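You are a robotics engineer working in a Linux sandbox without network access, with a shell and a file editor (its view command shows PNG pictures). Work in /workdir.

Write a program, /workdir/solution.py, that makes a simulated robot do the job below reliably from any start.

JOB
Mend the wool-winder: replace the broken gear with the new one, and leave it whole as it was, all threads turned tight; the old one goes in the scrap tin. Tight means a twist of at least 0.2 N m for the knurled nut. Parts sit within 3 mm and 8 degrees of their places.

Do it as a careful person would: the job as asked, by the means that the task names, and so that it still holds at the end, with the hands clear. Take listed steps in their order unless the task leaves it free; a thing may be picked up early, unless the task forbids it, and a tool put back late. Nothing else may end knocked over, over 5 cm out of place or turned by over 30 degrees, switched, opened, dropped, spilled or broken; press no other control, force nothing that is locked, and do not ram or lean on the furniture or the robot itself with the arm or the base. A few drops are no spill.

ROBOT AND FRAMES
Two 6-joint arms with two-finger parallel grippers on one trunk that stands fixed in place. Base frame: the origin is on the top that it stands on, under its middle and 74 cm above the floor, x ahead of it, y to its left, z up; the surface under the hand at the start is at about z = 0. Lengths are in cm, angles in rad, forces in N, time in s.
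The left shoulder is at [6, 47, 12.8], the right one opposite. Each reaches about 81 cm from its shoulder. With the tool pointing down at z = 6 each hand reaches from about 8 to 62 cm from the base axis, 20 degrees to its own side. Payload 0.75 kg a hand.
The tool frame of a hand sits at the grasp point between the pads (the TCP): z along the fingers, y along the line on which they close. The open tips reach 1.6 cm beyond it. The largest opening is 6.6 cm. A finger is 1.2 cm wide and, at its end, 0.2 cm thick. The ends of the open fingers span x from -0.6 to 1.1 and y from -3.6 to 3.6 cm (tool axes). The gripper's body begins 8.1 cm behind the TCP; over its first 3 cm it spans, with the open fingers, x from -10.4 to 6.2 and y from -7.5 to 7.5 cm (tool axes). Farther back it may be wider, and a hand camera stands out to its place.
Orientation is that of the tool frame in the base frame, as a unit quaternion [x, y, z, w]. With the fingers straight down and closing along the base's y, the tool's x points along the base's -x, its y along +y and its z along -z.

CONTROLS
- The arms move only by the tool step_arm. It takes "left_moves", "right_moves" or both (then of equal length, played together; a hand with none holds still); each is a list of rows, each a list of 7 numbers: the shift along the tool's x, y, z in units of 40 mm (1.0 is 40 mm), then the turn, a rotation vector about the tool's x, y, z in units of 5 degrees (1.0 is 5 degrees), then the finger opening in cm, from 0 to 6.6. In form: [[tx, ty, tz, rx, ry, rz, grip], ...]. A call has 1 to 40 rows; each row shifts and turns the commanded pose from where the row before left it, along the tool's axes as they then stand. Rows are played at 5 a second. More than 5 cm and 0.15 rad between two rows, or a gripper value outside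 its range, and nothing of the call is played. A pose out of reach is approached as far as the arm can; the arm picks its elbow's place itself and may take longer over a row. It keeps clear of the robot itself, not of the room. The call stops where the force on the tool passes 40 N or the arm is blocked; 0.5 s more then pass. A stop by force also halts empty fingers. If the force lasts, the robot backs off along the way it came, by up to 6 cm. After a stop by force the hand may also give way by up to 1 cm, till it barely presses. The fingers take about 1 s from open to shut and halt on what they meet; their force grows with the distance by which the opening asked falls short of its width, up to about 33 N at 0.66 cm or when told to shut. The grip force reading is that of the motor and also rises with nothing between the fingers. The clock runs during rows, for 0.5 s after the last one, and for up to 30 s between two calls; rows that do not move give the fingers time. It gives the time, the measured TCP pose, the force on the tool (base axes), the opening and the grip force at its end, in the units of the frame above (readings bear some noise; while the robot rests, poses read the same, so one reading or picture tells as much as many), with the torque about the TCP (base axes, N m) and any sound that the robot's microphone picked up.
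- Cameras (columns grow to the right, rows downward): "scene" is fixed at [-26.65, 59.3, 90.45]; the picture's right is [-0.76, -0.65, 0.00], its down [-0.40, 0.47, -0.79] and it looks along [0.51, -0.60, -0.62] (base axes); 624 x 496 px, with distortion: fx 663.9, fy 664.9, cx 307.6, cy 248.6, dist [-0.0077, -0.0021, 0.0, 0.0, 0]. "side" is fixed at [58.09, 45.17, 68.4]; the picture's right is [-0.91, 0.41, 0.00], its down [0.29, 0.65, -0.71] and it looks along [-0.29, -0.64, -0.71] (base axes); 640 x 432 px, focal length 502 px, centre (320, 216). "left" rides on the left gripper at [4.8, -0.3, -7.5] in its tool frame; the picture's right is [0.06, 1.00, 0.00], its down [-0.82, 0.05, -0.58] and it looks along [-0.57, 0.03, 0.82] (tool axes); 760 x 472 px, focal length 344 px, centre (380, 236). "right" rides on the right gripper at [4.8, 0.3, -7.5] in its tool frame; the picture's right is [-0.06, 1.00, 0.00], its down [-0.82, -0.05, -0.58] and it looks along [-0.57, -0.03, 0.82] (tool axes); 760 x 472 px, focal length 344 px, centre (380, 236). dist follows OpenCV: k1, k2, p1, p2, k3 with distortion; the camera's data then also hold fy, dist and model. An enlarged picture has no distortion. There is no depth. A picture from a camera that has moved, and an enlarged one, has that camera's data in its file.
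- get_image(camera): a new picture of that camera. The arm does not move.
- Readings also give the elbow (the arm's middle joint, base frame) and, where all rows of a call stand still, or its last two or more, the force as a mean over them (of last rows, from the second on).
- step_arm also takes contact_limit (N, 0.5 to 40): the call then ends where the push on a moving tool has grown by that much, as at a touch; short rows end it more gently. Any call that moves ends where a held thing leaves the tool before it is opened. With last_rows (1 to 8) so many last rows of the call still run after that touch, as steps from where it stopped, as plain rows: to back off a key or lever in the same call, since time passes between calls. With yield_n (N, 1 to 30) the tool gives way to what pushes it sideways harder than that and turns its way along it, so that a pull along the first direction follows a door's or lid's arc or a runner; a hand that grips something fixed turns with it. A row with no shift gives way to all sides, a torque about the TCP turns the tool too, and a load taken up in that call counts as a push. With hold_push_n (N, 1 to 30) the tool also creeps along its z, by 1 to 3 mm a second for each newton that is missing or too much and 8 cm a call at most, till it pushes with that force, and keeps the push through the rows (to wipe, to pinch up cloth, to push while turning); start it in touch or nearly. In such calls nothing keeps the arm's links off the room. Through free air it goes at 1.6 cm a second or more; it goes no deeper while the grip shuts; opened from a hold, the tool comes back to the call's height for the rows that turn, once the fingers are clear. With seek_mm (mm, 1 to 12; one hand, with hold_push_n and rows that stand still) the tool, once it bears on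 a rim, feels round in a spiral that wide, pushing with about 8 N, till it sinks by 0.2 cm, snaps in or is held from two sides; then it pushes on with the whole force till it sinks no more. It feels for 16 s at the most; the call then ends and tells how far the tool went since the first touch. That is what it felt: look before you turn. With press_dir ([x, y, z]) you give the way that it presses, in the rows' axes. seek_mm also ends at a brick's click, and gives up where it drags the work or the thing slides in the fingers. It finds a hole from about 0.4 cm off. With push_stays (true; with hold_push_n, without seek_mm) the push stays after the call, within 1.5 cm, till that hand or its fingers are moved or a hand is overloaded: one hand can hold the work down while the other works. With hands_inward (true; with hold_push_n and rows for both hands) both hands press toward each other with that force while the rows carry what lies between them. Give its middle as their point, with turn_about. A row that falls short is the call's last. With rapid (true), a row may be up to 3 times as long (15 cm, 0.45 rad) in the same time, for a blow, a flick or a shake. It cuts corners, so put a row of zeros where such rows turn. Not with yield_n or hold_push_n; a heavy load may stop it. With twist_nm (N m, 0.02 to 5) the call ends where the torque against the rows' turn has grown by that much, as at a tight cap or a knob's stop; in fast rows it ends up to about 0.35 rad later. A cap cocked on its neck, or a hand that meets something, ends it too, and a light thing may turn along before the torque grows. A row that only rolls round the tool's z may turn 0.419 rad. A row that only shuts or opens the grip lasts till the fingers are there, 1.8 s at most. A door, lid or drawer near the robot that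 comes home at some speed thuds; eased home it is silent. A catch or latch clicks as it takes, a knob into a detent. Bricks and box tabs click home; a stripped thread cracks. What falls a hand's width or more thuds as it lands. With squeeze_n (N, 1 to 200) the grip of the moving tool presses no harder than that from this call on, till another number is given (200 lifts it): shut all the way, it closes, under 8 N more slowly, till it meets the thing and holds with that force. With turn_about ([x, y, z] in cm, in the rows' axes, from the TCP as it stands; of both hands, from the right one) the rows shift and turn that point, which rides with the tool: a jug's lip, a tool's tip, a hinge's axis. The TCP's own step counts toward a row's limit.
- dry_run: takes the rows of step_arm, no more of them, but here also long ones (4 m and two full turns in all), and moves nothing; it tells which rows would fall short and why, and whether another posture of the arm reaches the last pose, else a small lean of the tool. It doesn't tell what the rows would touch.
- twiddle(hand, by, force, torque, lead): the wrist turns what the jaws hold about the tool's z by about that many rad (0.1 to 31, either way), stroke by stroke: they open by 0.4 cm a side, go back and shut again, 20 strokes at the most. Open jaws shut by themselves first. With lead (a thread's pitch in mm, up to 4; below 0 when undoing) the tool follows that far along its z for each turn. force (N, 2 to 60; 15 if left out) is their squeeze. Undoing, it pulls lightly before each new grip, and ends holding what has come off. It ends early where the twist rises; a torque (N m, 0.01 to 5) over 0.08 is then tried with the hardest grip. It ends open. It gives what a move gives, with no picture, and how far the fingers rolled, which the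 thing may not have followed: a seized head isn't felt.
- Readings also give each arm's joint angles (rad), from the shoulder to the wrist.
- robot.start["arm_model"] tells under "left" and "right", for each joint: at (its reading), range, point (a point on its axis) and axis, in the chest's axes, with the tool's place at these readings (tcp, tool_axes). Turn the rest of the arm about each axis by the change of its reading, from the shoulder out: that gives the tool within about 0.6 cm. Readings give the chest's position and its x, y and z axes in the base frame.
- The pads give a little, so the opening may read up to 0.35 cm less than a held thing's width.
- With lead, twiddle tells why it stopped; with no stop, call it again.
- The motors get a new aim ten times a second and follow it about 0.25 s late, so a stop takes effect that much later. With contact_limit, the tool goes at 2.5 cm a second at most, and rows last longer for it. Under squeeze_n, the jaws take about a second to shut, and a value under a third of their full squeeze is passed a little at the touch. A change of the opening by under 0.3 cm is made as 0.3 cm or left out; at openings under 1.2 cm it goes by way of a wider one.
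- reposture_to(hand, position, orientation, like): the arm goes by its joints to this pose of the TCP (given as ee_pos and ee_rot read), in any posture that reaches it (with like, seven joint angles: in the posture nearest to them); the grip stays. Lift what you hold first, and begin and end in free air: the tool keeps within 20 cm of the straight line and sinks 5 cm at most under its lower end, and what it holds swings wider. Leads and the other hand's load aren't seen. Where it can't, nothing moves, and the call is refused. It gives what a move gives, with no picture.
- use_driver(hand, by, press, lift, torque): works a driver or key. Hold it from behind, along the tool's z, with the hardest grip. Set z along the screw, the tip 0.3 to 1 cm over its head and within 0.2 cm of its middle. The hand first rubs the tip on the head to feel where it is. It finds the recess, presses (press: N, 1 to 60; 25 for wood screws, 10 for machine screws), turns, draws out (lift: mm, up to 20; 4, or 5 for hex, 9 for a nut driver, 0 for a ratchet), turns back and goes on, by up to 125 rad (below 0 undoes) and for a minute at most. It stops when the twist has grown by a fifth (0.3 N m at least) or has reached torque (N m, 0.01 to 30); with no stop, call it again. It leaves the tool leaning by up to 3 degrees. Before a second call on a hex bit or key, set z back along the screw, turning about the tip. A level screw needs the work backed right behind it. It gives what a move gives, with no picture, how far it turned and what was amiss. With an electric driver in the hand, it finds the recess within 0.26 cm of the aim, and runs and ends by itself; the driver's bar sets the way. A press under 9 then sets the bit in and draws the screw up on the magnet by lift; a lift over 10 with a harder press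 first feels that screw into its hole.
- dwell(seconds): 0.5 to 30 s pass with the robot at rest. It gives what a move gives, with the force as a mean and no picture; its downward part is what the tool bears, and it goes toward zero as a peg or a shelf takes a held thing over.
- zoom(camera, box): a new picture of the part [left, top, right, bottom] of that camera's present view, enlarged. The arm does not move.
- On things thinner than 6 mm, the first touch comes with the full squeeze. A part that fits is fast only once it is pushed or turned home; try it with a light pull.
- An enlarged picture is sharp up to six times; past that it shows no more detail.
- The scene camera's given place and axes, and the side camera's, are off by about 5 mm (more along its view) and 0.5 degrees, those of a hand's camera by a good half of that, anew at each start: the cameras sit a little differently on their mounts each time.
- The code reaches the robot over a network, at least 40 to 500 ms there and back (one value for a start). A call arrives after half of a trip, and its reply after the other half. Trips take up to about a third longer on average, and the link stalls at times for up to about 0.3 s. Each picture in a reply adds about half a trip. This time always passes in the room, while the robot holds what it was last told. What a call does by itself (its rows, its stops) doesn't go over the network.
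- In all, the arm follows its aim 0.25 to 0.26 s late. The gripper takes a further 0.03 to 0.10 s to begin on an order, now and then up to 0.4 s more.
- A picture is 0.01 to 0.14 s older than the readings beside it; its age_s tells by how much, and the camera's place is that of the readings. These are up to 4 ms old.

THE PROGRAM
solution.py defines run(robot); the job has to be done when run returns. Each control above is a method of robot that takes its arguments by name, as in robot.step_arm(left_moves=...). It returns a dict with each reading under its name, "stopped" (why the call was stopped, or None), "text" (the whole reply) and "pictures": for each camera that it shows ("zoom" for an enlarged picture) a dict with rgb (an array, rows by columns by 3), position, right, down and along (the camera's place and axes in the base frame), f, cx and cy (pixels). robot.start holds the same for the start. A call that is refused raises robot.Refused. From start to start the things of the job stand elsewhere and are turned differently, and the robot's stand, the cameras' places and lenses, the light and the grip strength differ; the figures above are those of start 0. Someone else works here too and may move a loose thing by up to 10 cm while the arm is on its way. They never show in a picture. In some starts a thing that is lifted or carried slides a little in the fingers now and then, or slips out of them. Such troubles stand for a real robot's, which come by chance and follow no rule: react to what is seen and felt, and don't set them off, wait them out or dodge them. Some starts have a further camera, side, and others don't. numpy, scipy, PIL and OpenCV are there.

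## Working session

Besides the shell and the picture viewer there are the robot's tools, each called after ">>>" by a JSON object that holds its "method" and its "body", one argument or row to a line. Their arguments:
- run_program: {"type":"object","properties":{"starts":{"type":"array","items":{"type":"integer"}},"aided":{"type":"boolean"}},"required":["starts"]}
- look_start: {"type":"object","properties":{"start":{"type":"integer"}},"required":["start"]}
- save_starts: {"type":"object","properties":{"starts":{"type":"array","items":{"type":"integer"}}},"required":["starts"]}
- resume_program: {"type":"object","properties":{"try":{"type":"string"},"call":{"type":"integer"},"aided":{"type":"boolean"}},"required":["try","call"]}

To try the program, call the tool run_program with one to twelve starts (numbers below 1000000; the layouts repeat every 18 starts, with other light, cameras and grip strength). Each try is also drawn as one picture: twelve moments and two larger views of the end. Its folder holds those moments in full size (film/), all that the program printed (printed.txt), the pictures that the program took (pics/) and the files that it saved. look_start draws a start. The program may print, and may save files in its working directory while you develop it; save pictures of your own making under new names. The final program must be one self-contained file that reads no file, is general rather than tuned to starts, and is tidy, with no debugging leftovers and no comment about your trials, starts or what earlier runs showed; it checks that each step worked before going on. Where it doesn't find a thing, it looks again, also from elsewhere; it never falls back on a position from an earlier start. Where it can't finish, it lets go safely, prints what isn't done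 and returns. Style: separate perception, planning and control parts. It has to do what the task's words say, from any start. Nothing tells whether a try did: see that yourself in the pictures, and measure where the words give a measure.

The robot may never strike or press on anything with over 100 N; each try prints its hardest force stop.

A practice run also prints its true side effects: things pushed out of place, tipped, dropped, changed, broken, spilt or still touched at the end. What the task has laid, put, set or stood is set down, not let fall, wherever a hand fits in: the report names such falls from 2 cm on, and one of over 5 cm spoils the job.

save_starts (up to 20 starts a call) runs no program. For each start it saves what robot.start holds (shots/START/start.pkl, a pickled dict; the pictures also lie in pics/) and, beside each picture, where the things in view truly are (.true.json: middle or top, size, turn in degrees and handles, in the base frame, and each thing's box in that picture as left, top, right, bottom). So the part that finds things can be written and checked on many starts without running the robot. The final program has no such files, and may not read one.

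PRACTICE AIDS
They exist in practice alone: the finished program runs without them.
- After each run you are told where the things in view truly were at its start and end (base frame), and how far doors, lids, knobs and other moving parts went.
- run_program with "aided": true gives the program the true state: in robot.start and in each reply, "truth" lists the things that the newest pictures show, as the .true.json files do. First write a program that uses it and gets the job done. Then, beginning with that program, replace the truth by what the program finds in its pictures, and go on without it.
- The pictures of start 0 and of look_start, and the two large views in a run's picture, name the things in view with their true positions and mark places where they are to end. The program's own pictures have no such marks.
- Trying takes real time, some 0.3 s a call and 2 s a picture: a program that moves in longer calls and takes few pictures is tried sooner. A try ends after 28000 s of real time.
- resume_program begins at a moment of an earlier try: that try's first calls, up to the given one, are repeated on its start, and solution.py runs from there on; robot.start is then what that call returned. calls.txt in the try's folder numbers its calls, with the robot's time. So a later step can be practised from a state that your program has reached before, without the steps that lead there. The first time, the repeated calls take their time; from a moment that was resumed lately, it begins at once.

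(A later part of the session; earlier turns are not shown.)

View /workdir/v/a.png

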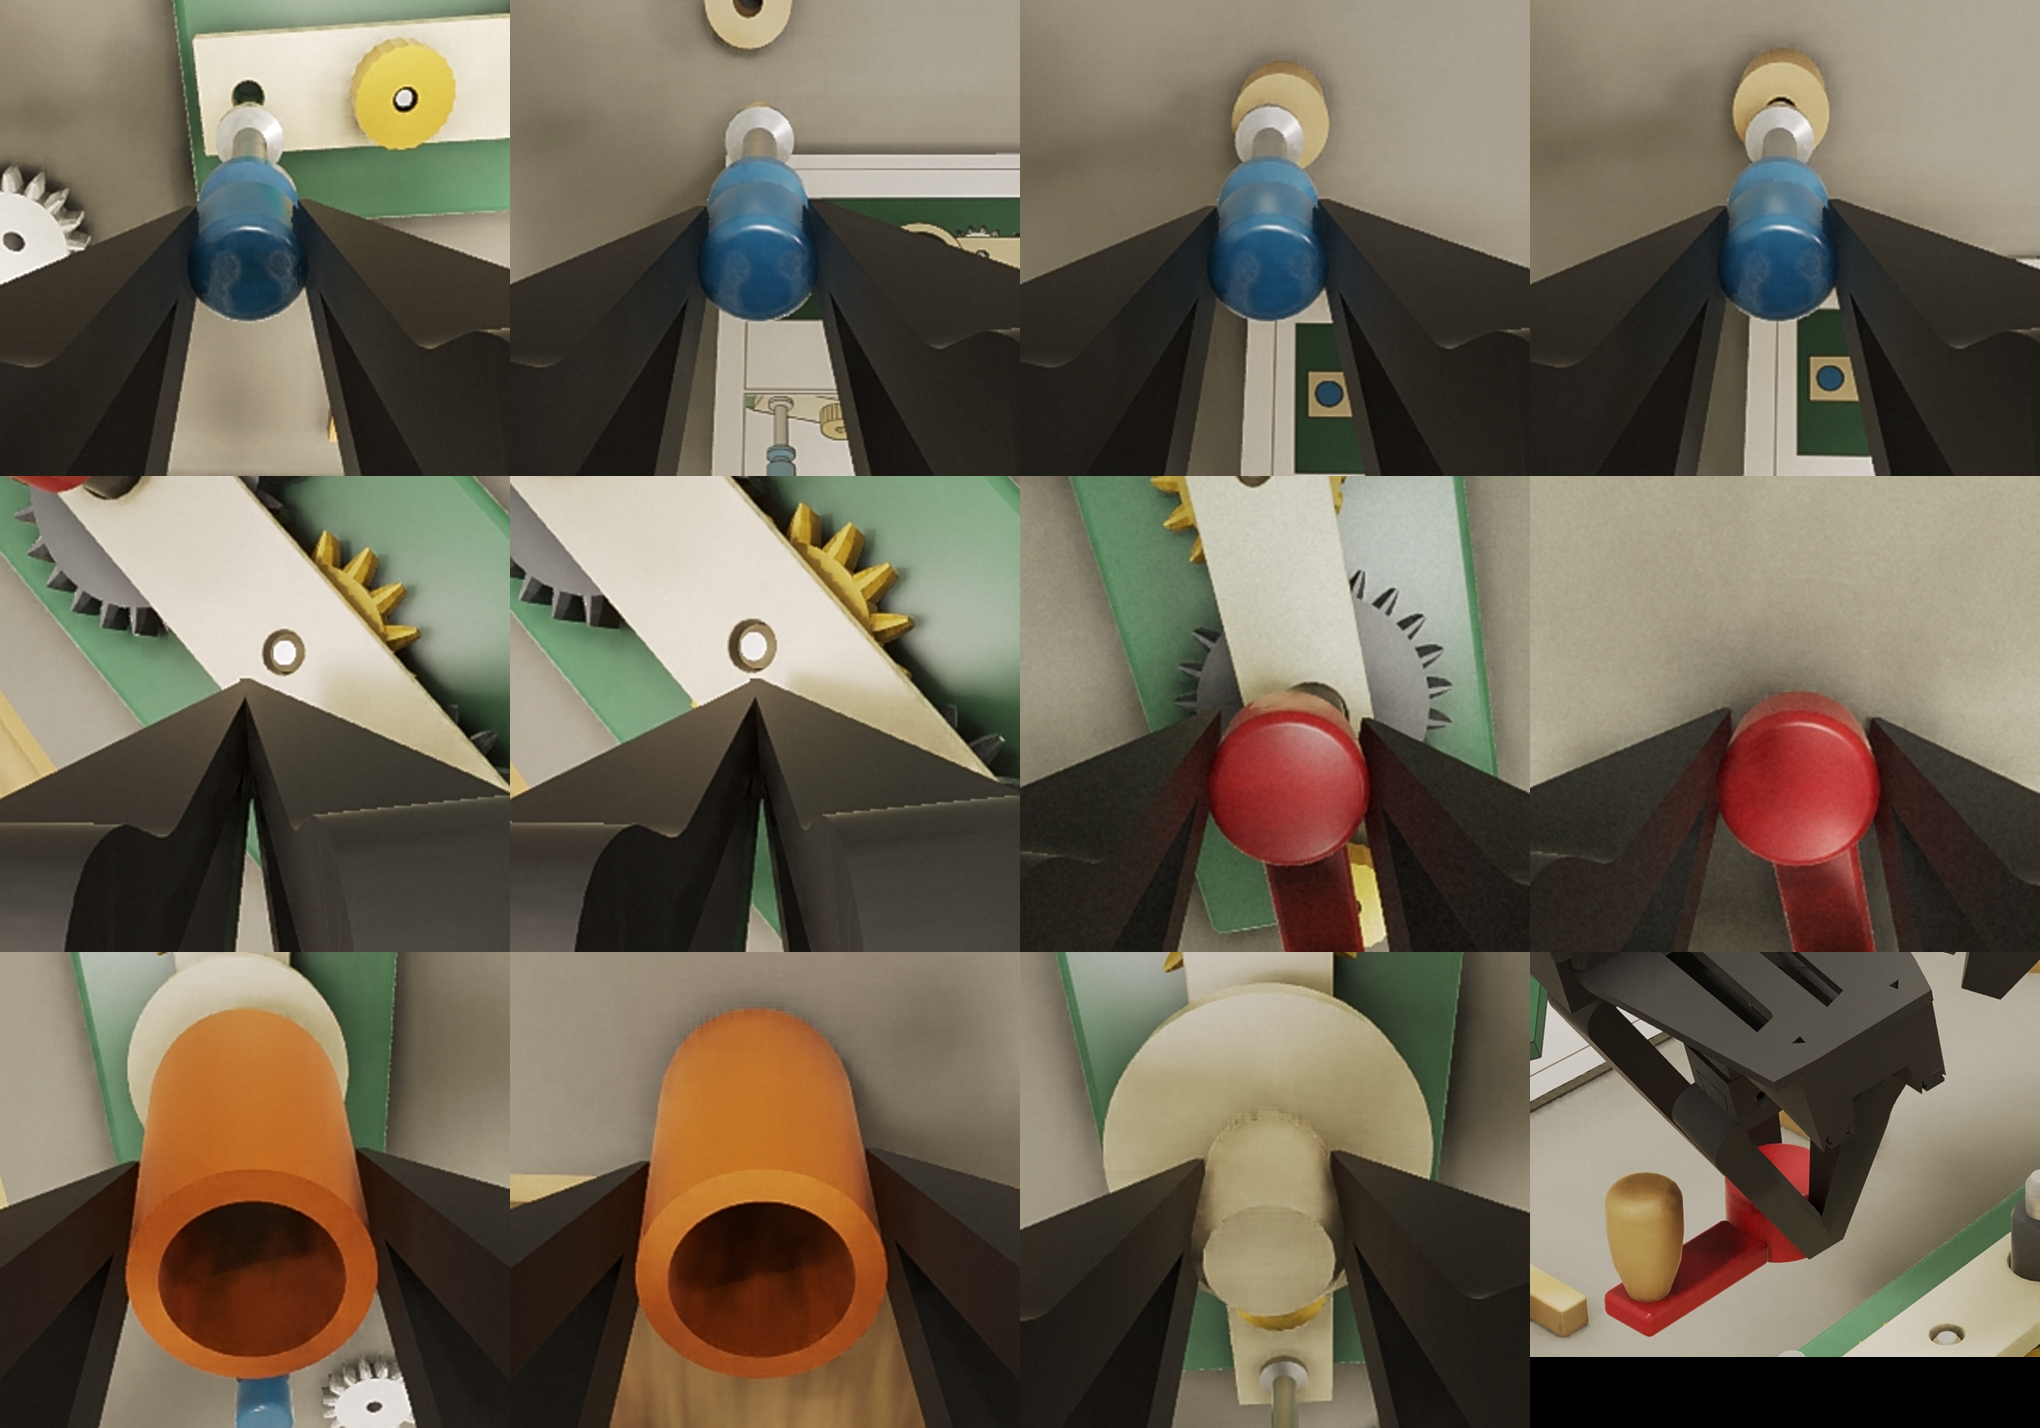

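```bash
cd /workdir && ls -la . src dev runs | head -120 && wc -l src/* dev/* *.py && nproc && free -g
```

```text
.:
total 116
drwxr-xr-x 10 agent agent  4096 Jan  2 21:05 .
drwxr-xr-x 22 root  root   4096 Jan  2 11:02 ..
drwxr-xr-x  2 agent agent  4096 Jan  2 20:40 __pycache__
-rwxr-xr-x  1 agent agent   173 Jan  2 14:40 build.sh
-rw-r--r--  1 agent agent  5739 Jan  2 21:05 cal.py
-rw-r--r--  1 agent agent  2282 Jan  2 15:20 dbg.py
drwxr-xr-x  2 agent agent  4096 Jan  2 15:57 dev
-rw-r--r--  1 agent agent   588 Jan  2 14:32 mont.py
drwxr-xr-x  2 agent agent  4096 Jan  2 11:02 pics
drwxr-xr-x 21 agent agent  4096 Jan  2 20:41 runs
drwxr-xr-x 20 agent agent  4096 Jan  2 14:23 shots
-rw-r--r--  1 agent agent 46446 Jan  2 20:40 solution.py
drwxr-xr-x  2 agent agent  4096 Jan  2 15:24 src
drwxr-xr-x  3 agent agent  4096 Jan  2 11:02 start0
drwxr-xr-x  2 agent agent  4096 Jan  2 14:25 v

dev:
total 40
drwxr-xr-x  2 agent agent 4096 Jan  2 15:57 .
drwxr-xr-x 10 agent agent 4096 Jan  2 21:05 ..
-rw-r--r--  1 agent agent 1390 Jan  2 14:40 e1.py
-rw-r--r--  1 agent agent 8969 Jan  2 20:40 e2.py
-rw-r--r--  1 agent agent  642 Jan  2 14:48 e3.py
-rw-r--r--  1 agent agent 6728 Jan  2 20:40 ex.py
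-rw-r--r--  1 agent agent 3319 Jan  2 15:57 hooks.py

runs:
total 84
drwxr-xr-x 21 agent agent 4096 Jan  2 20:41 .
drwxr-xr-x 10 agent agent 4096 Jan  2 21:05 ..
drwxr-xr-x  4 agent agent 4096 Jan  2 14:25 002_start1
drwxr-xr-x  4 agent agent 4096 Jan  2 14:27 003_start1
drwxr-xr-x  4 agent agent 4096 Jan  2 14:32 004_start0
drwxr-xr-x  4 agent agent 4096 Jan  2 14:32 004_start4
drwxr-xr-x  4 agent agent 4096 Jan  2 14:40 005_start12
drwxr-xr-x  4 agent agent 4096 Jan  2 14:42 006_start12
drwxr-xr-x  4 agent agent 4096 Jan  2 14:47 007_start4
drwxr-xr-x  4 agent agent 4096 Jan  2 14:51 008_start4
drwxr-xr-x  4 agent agent 4096 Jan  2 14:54 009_start4
drwxr-xr-x  4 agent agent 4096 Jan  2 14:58 010_start4
drwxr-xr-x  4 agent agent 4096 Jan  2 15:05 011_start4
drwxr-xr-x  4 agent agent 4096 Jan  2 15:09 012_start4
drwxr-xr-x  4 agent agent 4096 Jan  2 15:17 013_start4
drwxr-xr-x  4 agent agent 4096 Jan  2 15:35 014_start10
drwxr-xr-x  4 agent agent 4096 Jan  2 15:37 014_start12
drwxr-xr-x  4 agent agent 4096 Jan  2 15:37 014_start4
drwxr-xr-x  4 agent agent 4096 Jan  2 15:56 015_start12
drwxr-xr-x  4 agent agent 4096 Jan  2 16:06 016_start12
drwxr-xr-x  4 agent agent 4096 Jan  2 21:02 017_start12

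src:
total 56
drwxr-xr-x  2 agent agent 4096 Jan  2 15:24 .
drwxr-xr-x 10 agent agent 4096 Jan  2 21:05 ..
-rw-r--r--  1 agent agent 9314 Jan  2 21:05 a_geom.py
-rw-r--r--  1 agent agent 1576 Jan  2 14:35 b_model.py
-rw-r--r--  1 agent agent 9702 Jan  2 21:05 c_view.py
-rw-r--r--  1 agent agent 4043 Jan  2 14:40 d_fingers.py
-rw-r--r--  1 agent agent 4349 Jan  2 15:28 g_chain.py
-rw-r--r--  1 agent agent 6782 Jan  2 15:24 h_arm.py
   225 src/a_geom.py
    28 src/b_model.py
   187 src/c_view.py
    80 src/d_fingers.py
    94 src/g_chain.py
   159 src/h_arm.py
    24 dev/e1.py
   121 dev/e2.py
    12 dev/e3.py
    92 dev/ex.py
    56 dev/hooks.py
    67 cal.py
    39 dbg.py
    10 mont.py
   917 solution.py
  2111 total
2
               total        used        free      shared  buff/cache   available
Mem:               3           0           3           0           0           3
Swap:              0           0           0
```

```bash
cd /workdir && cat src/a_geom.py src/b_model.py src/c_view.py
```

```text
import numpy as np
import cv2
from scipy.spatial import ConvexHull
from scipy.spatial.transform import Rotation

# ======================================================================================
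# Geometry: rigid frames and simple convex solids (lengths in cm, angles in rad)
# ======================================================================================

UP = np.array([0.0, 0.0, 1.0])


def unit(v):
    v = np.asarray(v, float)
    return v / np.maximum(np.linalg.norm(v, axis=-1, keepdims=True), 1e-12)


def rot(vector):
    return cv2.Rodrigues(np.array(vector, float))[0]


def rot_z(angle):
    return rot([0.0, 0.0, angle])


def rotvec(matrix):
    return Rotation.from_matrix(matrix).as_rotvec()


def wrap(angle, period=2 * np.pi):
    return (angle + period / 2) % period - period / 2


class Pose:
    """A rigid frame: x_outer = R @ x_inner + p."""

    def __init__(self, p=(0.0, 0.0, 0.0), R=None):
        self.p = np.array(p, float)
        self.R = np.eye(3) if R is None else np.array(R, float)

    def __matmul__(self, other):
        return Pose(self.R @ other.p + self.p, self.R @ other.R)

    def __call__(self, points):
        return np.asarray(points, float) @ self.R.T + self.p

    def inv(self):
        return Pose(-self.R.T @ self.p, self.R.T)

    def shifted(self, shift):
        return Pose(self.p + shift, self.R)

    def turned(self, vector, pivot):
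        turn = rot(vector)
        return Pose(pivot + turn @ (self.p - pivot), turn @ self.R)

    @property
    def yaw(self):
        return np.arctan2(self.R[1, 0] - self.R[0, 1], self.R[0, 0] + self.R[1, 1])

    @property
    def lean(self):
        return np.arccos(np.clip(self.R[2, 2], -1, 1))


def flat(x, y, z, yaw=0.0):
    return Pose([x, y, z], rot_z(yaw))


def rim_outline(eye, core, tangent, face_a, face_b, radius):
    """Where an edge between two faces, rounded by radius, forms the outline seen from eye."""
    sight = core - eye
    keep = np.sum(face_a * sight, 1) * np.sum(face_b * sight, 1) < 0
    out = unit(np.cross(tangent, sight))
    out *= np.sign(np.sum(out * (face_a + face_b), 1))[:, None]
    return (core + radius * out)[keep], out[keep]


class Round:
    """An upright cylinder or cone; a colour of None means that its outline is not used."""

    def __init__(self, colour, z0, z1, r0, r1=None, at=(0.0, 0.0), bevel=0.0, edges=True):
        self.colour, self.z0, self.z1, self.bevel, self.edges = colour, z0, z1, bevel, edges
        self.r0, self.r1 = r0, r0 if r1 is None else r1
        self.at = np.array([at[0], at[1], 0.0])
        self.slope = (self.r1 - self.r0) / (z1 - z0)

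    def outline(self, eye, spacing):
        count = int(np.clip(2 * np.pi * max(self.r0, self.r1) / spacing, 24, 120))
        angle = np.arange(count) * 2 * np.pi / count
        radial = np.c_[np.cos(angle), np.sin(angle), 0 * angle]
        tangent, side = np.cross(UP, radial), unit(radial - self.slope * UP)
        found = []
        for z, r, way in ((self.z0, self.r0, -1), (self.z1, self.r1, 1)):
            core = self.at + (r - self.bevel) * radial + (z - way * self.bevel) * UP
            found.append(rim_outline(eye, core, tangent, side, 0 * side + way * UP, self.bevel))
        offset = eye - self.at
        ratio = (self.r0 + self.slope * (eye[2] - self.z0)) / max(np.hypot(*offset[:2]), 1e-6)
        heights = np.arange(self.z0 + spacing / 2 + self.bevel, self.z1 - self.bevel, spacing)
        if abs(ratio) < 1 and len(heights):
            for way in (-1, 1):
                a = np.arctan2(offset[1], offset[0]) + way * np.arccos(ratio)
                radial = np.array([np.cos(a), np.sin(a), 0.0])
                radii = self.r0 + self.slope * (heights - self.z0)
                points = self.at + np.outer(radii, radial) + np.outer(heights, UP)
                found.append((points, 0 * points + unit(radial - self.slope * UP)))
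        return [np.vstack(part) for part in zip(*found)]

    def hit(self, eye, rays):
        """Distance along each ray to this solid, or infinity."""
        o = eye - self.at
        r_eye, r_ray = self.r0 + self.slope * (o[2] - self.z0), self.slope * rays[:, 2]
        a = rays[:, 0] ** 2 + rays[:, 1] ** 2 - r_ray ** 2
        b = rays[:, :2] @ o[:2] - r_eye * r_ray
        root = b * b - a * (o[:2] @ o[:2] - r_eye ** 2)
        with np.errstate(all="ignore"):
            t = (-b - np.sqrt(root)) / a
            z = o[2] + t * rays[:, 2]
            best = np.where((z >= self.z0) & (z <= self.z1) & (t > 0), t, np.inf)
            for z, r in ((self.z0, self.r0), (self.z1, self.r1)):
                t = (z - o[2]) / rays[:, 2]
                inside = np.hypot(o[0] + t * rays[:, 0], o[1] + t * rays[:, 1]) <= r
                best = np.where(inside & (t > 0), np.minimum(best, t), best)
        return best

    def distance(self, points):
        x, y, z = (points - self.at).T
        out = np.hypot(x, y) - self.r0 - self.slope * (np.clip(z, self.z0, self.z1) - self.z0)
        beyond = np.maximum(self.z0 - z, z - self.z1)
        return np.hypot(np.maximum(out, 0), np.maximum(beyond, 0)) + np.minimum(np.maximum(out, beyond), 0)

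    def skin(self):
        angle, z = np.meshgrid(np.arange(12) * np.pi / 6, np.linspace(self.z0, self.z1, int(self.z1 - self.z0) + 2))
        r = self.r0 + self.slope * (z - self.z0)
        return self.at + np.stack([r * np.cos(angle), r * np.sin(angle), z], -1).reshape(-1, 3)


class Spot(Round):
    """A level disc on top of another solid, such as the mouth of a hole."""

    def __init__(self, colour, z, r, at=(0.0, 0.0), edges=True):
        super().__init__(colour, z, z + 0.004, r, at=at, edges=edges)


class Block:
    """A box along the axes of its body."""

    def __init__(self, colour, low, high, bevel=0.0, edges=True):
        self.colour, self.bevel, self.edges = colour, bevel, edges
        self.low, self.high = np.array(low, float), np.array(high, float)

    def outline(self, eye, spacing):
        axes, ends = np.eye(3), (self.low + self.bevel, self.high - self.bevel)
        found = []
        for along in range(3):
            i, j = (along + 1) % 3, (along + 2) % 3
            steps = np.arange(ends[0][along] + spacing / 2, ends[1][along], spacing)
            for end_i in (0, 1):
                for end_j in (0, 1):
                    core = np.outer(steps, axes[along]) + ends[end_i][i] * axes[i] + ends[end_j][j] * axes[j]
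                    found.append(rim_outline(eye, core, 0 * core + axes[along], 0 * core + (2 * end_i - 1) * axes[i],
                                             0 * core + (2 * end_j - 1) * axes[j], self.bevel))
        return [np.vstack(part) for part in zip(*found)]

    def hit(self, eye, rays):
        with np.errstate(all="ignore"):
            a, b = (self.low - eye) / rays, (self.high - eye) / rays
        enter, leave = np.minimum(a, b).max(1), np.maximum(a, b).min(1)
        return np.where((enter <= leave) & (enter > 0), enter, np.inf)

    def distance(self, points):
        out = np.maximum(self.low - points, points - self.high)
        return np.linalg.norm(np.maximum(out, 0), axis=1) + np.minimum(out.max(1), 0)

    def skin(self):
        steps = [np.linspace(a, b, int((b - a) / 1.5) + 2) for a, b in zip(self.low, self.high)]
        points = np.stack(np.meshgrid(*steps), -1).reshape(-1, 3)
        return points[self.distance(points) > -1e-6]


class Hull:
    """The convex hull of some corners. It serves for pictures only."""

    def __init__(self, colour, corners, edges=True):
        self.colour, self.edges = colour, edges
        hull = ConvexHull(corners)
        self.planes = np.unique(hull.equations.round(6), axis=0)
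        self.rims = []
        for face, (ends, neighbours) in enumerate(zip(hull.simplices, hull.neighbors)):
            for k, other in enumerate(neighbours):
                a, b = hull.points[np.delete(ends, k)]
                count = int(np.linalg.norm(b - a) / 0.2) * (other > face)
                self.rims += [(a + (i + 0.5) / count * (b - a), unit(b - a), hull.equations[face, :3],
                               hull.equations[other, :3]) for i in range(count)]
        self.rims = np.array(self.rims).transpose(1, 0, 2)

    def outline(self, eye, spacing):
        return rim_outline(eye, *self.rims, 0.0)

    def hit(self, eye, rays):
        closing = rays @ self.planes[:, :3].T
        with np.errstate(all="ignore"):
            t = -(self.planes[:, :3] @ eye + self.planes[:, 3]) / closing
        enter, leave = np.where(closing < 0, t, -np.inf).max(1), np.where(closing > 0, t, np.inf).min(1)
        return np.where((enter <= leave) & (enter > 0), enter, np.inf)


class Body:
    """Solids that move together; bulk is the simpler shape that stands for them in checks of room."""

    def __init__(self, solids, pose=None, bulk=None):
        self.solids, self.pose = list(solids), pose or Pose()
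        self.bulk = bulk or [solid for solid in self.solids if not isinstance(solid, Spot)]

    def at(self, pose):
        return Body(self.solids, pose, self.bulk)

    def distance(self, points):
        local = self.pose.inv()(points)
        return np.min([solid.distance(local) for solid in self.bulk], 0)

    def skin(self):
        return self.pose(np.vstack([solid.skin() for solid in self.bulk]))


# ======================================================================================
# The winder's parts. Each is drawn where it sits in the assembled winder: x along the
# base towards the yarn guide, z up from the table top.
# ======================================================================================

BOARD_Z = 0.9
NUT_X, LARGE_X, IDLER_X, SMALL_X, GUIDE_X = (-12.0, 8.1), -7.1, -1.1, 3.15, 12.3


def on_axis(x, solids):
    for solid in solids:
        solid.at[0] += x
    return solids


BASE = [Block("green", (-14.5, -5.2, 1.0), (14.5, 5.2, 2.5), bevel=0.3)]
BRIDGE = [Block("cream", (-13.5, -1.6, 4.2), (13.7, 1.6, 5.0)), Spot("hole", 5.0, 0.45, (IDLER_X, 0))]
GEARS = [Round(None, 2.7, 3.9, 3.95, at=(LARGE_X, 0)), Round(None, 2.7, 3.9, 2.15, at=(SMALL_X, 0)),
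         Round(None, 2.7, 3.9, 2.75, at=(IDLER_X, 0)),
         Round(None, 3.9, 6.7, 1.0, at=(LARGE_X, 0)), Round(None, 3.9, 6.7, 1.0, at=(SMALL_X, 0))]
NUT = [Round("brass", 5.0, 6.3, 1.28), Spot("hole", 6.3, 0.3)]
NUTS = [Round("brass", 5.0, 6.3, 1.28, at=(x, 0)) for x in NUT_X]
CONE = on_axis(SMALL_X, [Round("orange", 7.7, 14.7, 2.1, 1.5), Spot("hole", 14.7, 1.1)])
TURNTABLE = on_axis(SMALL_X, [Round("cream", 6.7, 7.7, 2.9)])
CRANK = on_axis(LARGE_X, [Round("red", 6.7, 8.7, 1.3, bevel=0.2)]) + [Block("red", (-11.5, -0.6, 7.7), (-7.1, 0.6, 8.3)), Round("wood", 8.3, 10.3, 0.9, at=(-11.5, 0), bevel=0.4)]
GUIDE = on_axis(GUIDE_X, [Round("blue", 10.0, 11.6, 0.9, bevel=0.2), Round("blue", 9.0, 10.0, 0.8, edges=False), Round(None, 5.0, 9.0, 0.4), Round(None, 5.0, 5.3, 0.75)])


# ======================================================================================
# Perception: pictures, and fitting solids to their outlines
# ======================================================================================

# Colours as (log brightness, log red/green, log blue/green) against the grey board,
# each with its spread.
COLOURS = {
    "board": ((0.0, 0.0, 0.0), (0.5, 0.10, 0.12)),
    "green": ((-0.25, -0.40, -0.17), (0.55, 0.16, 0.14)),
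    "post": ((-0.55, -0.50, -0.20), (0.60, 0.25, 0.18)),
    "cream": ((0.40, 0.0, -0.03), (0.35, 0.08, 0.13)),
    "white": ((0.60, -0.02, 0.08), (0.30, 0.08, 0.10)),
    "orange": ((-0.15, 0.62, -0.80), (0.50, 0.20, 0.35)),
    "red": ((-0.25, 1.15, 0.10), (0.50, 0.35, 0.25)),
    "blue": ((0.0, -0.52, 0.33), (0.50, 0.22, 0.16)),
    "brass": ((-0.10, 0.20, -0.85), (0.55, 0.14, 0.32)),
    "wood": ((0.25, 0.16, -0.28), (0.45, 0.10, 0.20)),
    "steel": ((0.35, 0.0, 0.03), (0.45, 0.13, 0.18)),
    "slate": ((-0.45, -0.03, 0.12), (0.55, 0.10, 0.14)),
    "hole": ((-0.9, 0.0, 0.0), (0.70, 0.50, 0.60)),
    "black": ((-1.3, 0.0, 0.03), (0.60, 0.20, 0.20)),
    "any": ((0.3, 0.0, 0.0), (0.70, 3.00, 3.00)),
}
COLOUR_INDEX = {name: i for i, name in enumerate(COLOURS)}
COLOUR_MEAN = np.array([c[0] for c in COLOURS.values()])
COLOUR_SPREAD = np.array([c[1] for c in COLOURS.values()])
UNKNOWN = -1


def tone(rgb):
    rgb = rgb + 4.0
    return np.log(np.stack([rgb.mean(-1), rgb[..., 0] / rgb[..., 1], rgb[..., 2] / rgb[..., 1]], -1))


def board_tone(rgb):
    """The tone of the commonest dull grey in a picture."""
    tones = tone(cv2.resize(rgb, None, fx=0.2, fy=0.2, interpolation=cv2.INTER_AREA)).reshape(-1, 3)
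    tones = tones[(tones[:, 0] > 4.1) & (np.abs(tones[:, 1] - 0.04) < 0.14) & (np.abs(tones[:, 2] + 0.13) < 0.2)]
    if len(tones) < 50:
        return np.array([4.8, 0.04, -0.13])
    centre = np.array([np.percentile(tones[:, 0], 35), *np.median(tones[:, 1:], 0)])
    for _ in range(4):
        weight = np.exp(-0.5 * np.sum(((tones - centre) / (0.15, 0.04, 0.05)) ** 2, 1)) + 1e-9
        centre = weight @ tones / weight.sum()
    return centre


class View:
    """One picture with its pinhole camera. The camera's axes are right, down and along."""

    def __init__(self, picture, grey=None):
        self.rgb = np.asarray(picture["rgb"], np.float32)
        self.height, self.width = self.rgb.shape[:2]
        self.f = np.array([picture["f"], picture.get("fy", picture["f"])])
        self.centre = np.array([picture["cx"], picture["cy"]]) - 0.5
        u, _, vt = np.linalg.svd(np.c_[picture["right"], picture["down"], picture["along"]])
        self.given = Pose(picture["position"], u @ vt)
        self.grey = board_tone(self.rgb) if grey is None else grey
        self.hidden = np.zeros((self.height, self.width), bool)

    def pixels(self, points):
        return points[..., :2] / np.maximum(points[..., 2:], 1e-3) * self.f + self.centre

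    def rays(self, pixels):
        pixels = np.asarray(pixels, float)
        return unit(np.concatenate([(pixels - self.centre) / self.f, np.ones_like(pixels[..., :1])], -1))

    def on_level(self, camera, pixels, z):
        rays = self.rays(pixels) @ camera.R.T
        return camera.p + rays * ((z - camera.p[2]) / np.minimum(rays[..., 2:], -1e-3))

    def sample(self, pixels, image=None):
        pixels = np.asarray(pixels, np.float32)
        return cv2.remap(self.rgb if image is None else image, pixels[..., 0], pixels[..., 1],
                         cv2.INTER_LINEAR, borderMode=cv2.BORDER_REPLICATE)

    def sees(self, pixels, margin=3):
        u, v = np.round(pixels[..., 0]), np.round(pixels[..., 1])
        inside = (u >= margin) & (u < self.width - margin) & (v >= margin) & (v < self.height - margin)
        return inside & ~self.hidden[np.clip(v, 0, self.height - 1).astype(int), np.clip(u, 0, self.width - 1).astype(int)]

    def misfit(self, rgb, colour):
        """Squared distance, in spreads, between pixel values and colours of the table above."""
        return np.sum(((tone(rgb) - self.grey - COLOUR_MEAN[colour]) / COLOUR_SPREAD[colour]) ** 2, -1)


def cast(bodies, rays, skip=None):
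    """Distance and colour of the first solid along each ray; bodies are placed in the camera's frame."""
    depth, colour = np.full(len(rays), np.inf), np.full(len(rays), COLOUR_INDEX["board"])
    for body in bodies:
        eye, local = body.pose.inv().p, rays @ body.pose.R
        for solid in body.solids:
            t = solid.hit(eye, local)
            if skip is not None:
                t[skip == id(solid)] = np.inf
            colour[t < depth] = COLOUR_INDEX.get(solid.colour, UNKNOWN)
            depth = np.minimum(depth, t)
    return depth, colour


def visible_outline(view, body, others, spacing):
    """Outline points of a body (in its own frame), their normals in the picture and the colours on both sides."""
    eye = body.pose.inv().p
    drawn = [s for s in body.solids if s.edges and s.colour]
    parts = [s.outline(eye, spacing) for s in drawn]
    points, out = np.vstack([p[0] for p in parts]), np.vstack([p[1] for p in parts])
    owner = np.concatenate([np.full(len(p[0]), id(s)) for p, s in zip(parts, drawn)])
    inner = np.concatenate([np.full(len(p[0]), COLOUR_INDEX[s.colour]) for p, s in zip(parts, drawn)])
    seen = body.pose(points)
    pixels = view.pixels(seen)
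    plane = np.cross(np.cross(seen, out @ body.pose.R.T), seen)
    normal = unit(plane[:, :2] / view.f)
    keep = (seen[:, 2] > 1) & view.sees(pixels)
    points, seen, pixels, normal, owner, inner = (a[keep] for a in (points, seen, pixels, normal, owner, inner))
    rays = view.rays(np.vstack([pixels - 1.0 * normal, pixels + 2.5 * normal]))
    depth, colour = cast([body] + others, rays, np.tile(owner, 2))
    outer, reach = colour[len(points):], np.linalg.norm(seen, axis=1)
    keep = (depth[:len(points)] > reach - 0.15) & (depth[len(points):] > reach - 0.4)
    keep &= (outer != inner) & (outer != UNKNOWN)
    return points[keep], normal[keep], inner[keep], outer[keep]


def find_edges(view, pixels, normal, inner, outer, reach):
    """For each outline point, the offset along its normal of the likeliest edge, and a weight."""
    step = 0.5 if reach <= 8 else 1.0
    side, span = int(2.5 / step), int(1 / step)
    offsets = np.arange(-int(reach / step) - side - 1, int(reach / step) + side + 2) * step
    line = pixels[:, None] + offsets[None, :, None] * normal[:, None]
    across = normal[:, None, ::-1] * (1, -1)
    profile = sum(view.sample(line + k * across) for k in (-1.2, 0, 1.2)) / 3
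    index = np.arange(side, len(offsets) - side)
    change = (profile[:, index + span] - profile[:, index - span]) / np.exp(view.grey[0])
    shade = change.mean(-1, keepdims=True)
    strength = np.sqrt(shade[..., 0] ** 2 + 3 * np.sum((change - shade) ** 2, -1))
    misfit = view.misfit(profile[:, index - side], inner[:, None])
    misfit = misfit + 0.5 * np.minimum(view.misfit(profile[:, index + side], outer[:, None]), 9)
    score = strength / (strength + 0.25) * np.exp(-misfit / 6 - 0.5 * (offsets[index] / reach) ** 2)
    score = (score * view.sees(line[:, index], 2))[:, 1:-1]
    score *= (strength[:, 1:-1] >= strength[:, :-2]) & (strength[:, 1:-1] > strength[:, 2:]) & (strength[:, 1:-1] > 0.06)
    best, rows = score.argmax(1), np.arange(len(pixels))
    a, b, c = (strength[rows, best + k] for k in range(3))
    offset = offsets[index[best + 1]] + step * np.clip(0.5 * (a - c) / np.minimum(a - 2 * b + c, -1e-9), -1, 1)
    return offset, np.clip(score[rows, best] / 0.3, 0, 1) * (score[rows, best] > 0.05)


class Fit:
    """A body's pose in the camera's frame, with the share and the number of its outline points that agree."""

    def __init__(self, pose, share=0.0, count=0, covariance=None):
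        self.pose, self.share, self.count, self.covariance = pose, share, count, covariance


def fit_outline(view, body, others, slack, pivot, reaches=(12, 7, 4, 2.5, 2), spacing=0.25, behind=None):
    """Move a body from its expected pose until its outline lies on the picture's edges.

    slack gives how far it is likely to be shifted along and turned about (through pivot) its own axes.
    """
    pivot, state = np.asarray(pivot, float), np.zeros(6)
    prior = np.diag(1 / np.square(slack))

    def placed():
        return body.pose @ Pose().turned(state[3:], pivot).shifted(state[:3])

    result = Fit(body.pose)
    for reach in reaches:
        points, normal, inner, outer = visible_outline(view, Body(body.solids, placed()), others, spacing)
        if len(points) < 8:
            return Fit(body.pose)
        if behind:
            outer[:] = COLOUR_INDEX[behind]
        pixels = view.pixels(placed()(points))
        offset, weight = find_edges(view, pixels, normal, inner, outer, reach)
        target = np.sum(pixels * normal, 1) + offset
        for scale in (reach, reach / 2, reach / 3, max(reach / 5, 0.7)):
            seen = placed()(points)
            error = target - np.sum(view.pixels(seen) * normal, 1)
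            pull = normal * view.f / seen[:, 2:]
            pull = np.c_[pull, -np.sum(pull * seen[:, :2], 1) / seen[:, 2]] @ body.pose.R
            jacobian = np.c_[pull, np.cross((points - pivot) @ rot(state[3:]).T, pull)]
            w = 0.25 * weight / (1 + (error / scale) ** 2) ** 2 / max(scale, 1.0) ** 2
            information = jacobian.T @ (jacobian * w[:, None]) + prior
            state += np.linalg.solve(information, jacobian.T @ (w * error) - prior @ state)
        agree = (weight > 0) & (np.abs(error) < 1.5)
        result = Fit(placed(), agree.mean(), int(agree.sum()), np.linalg.inv(information))
    return result
```

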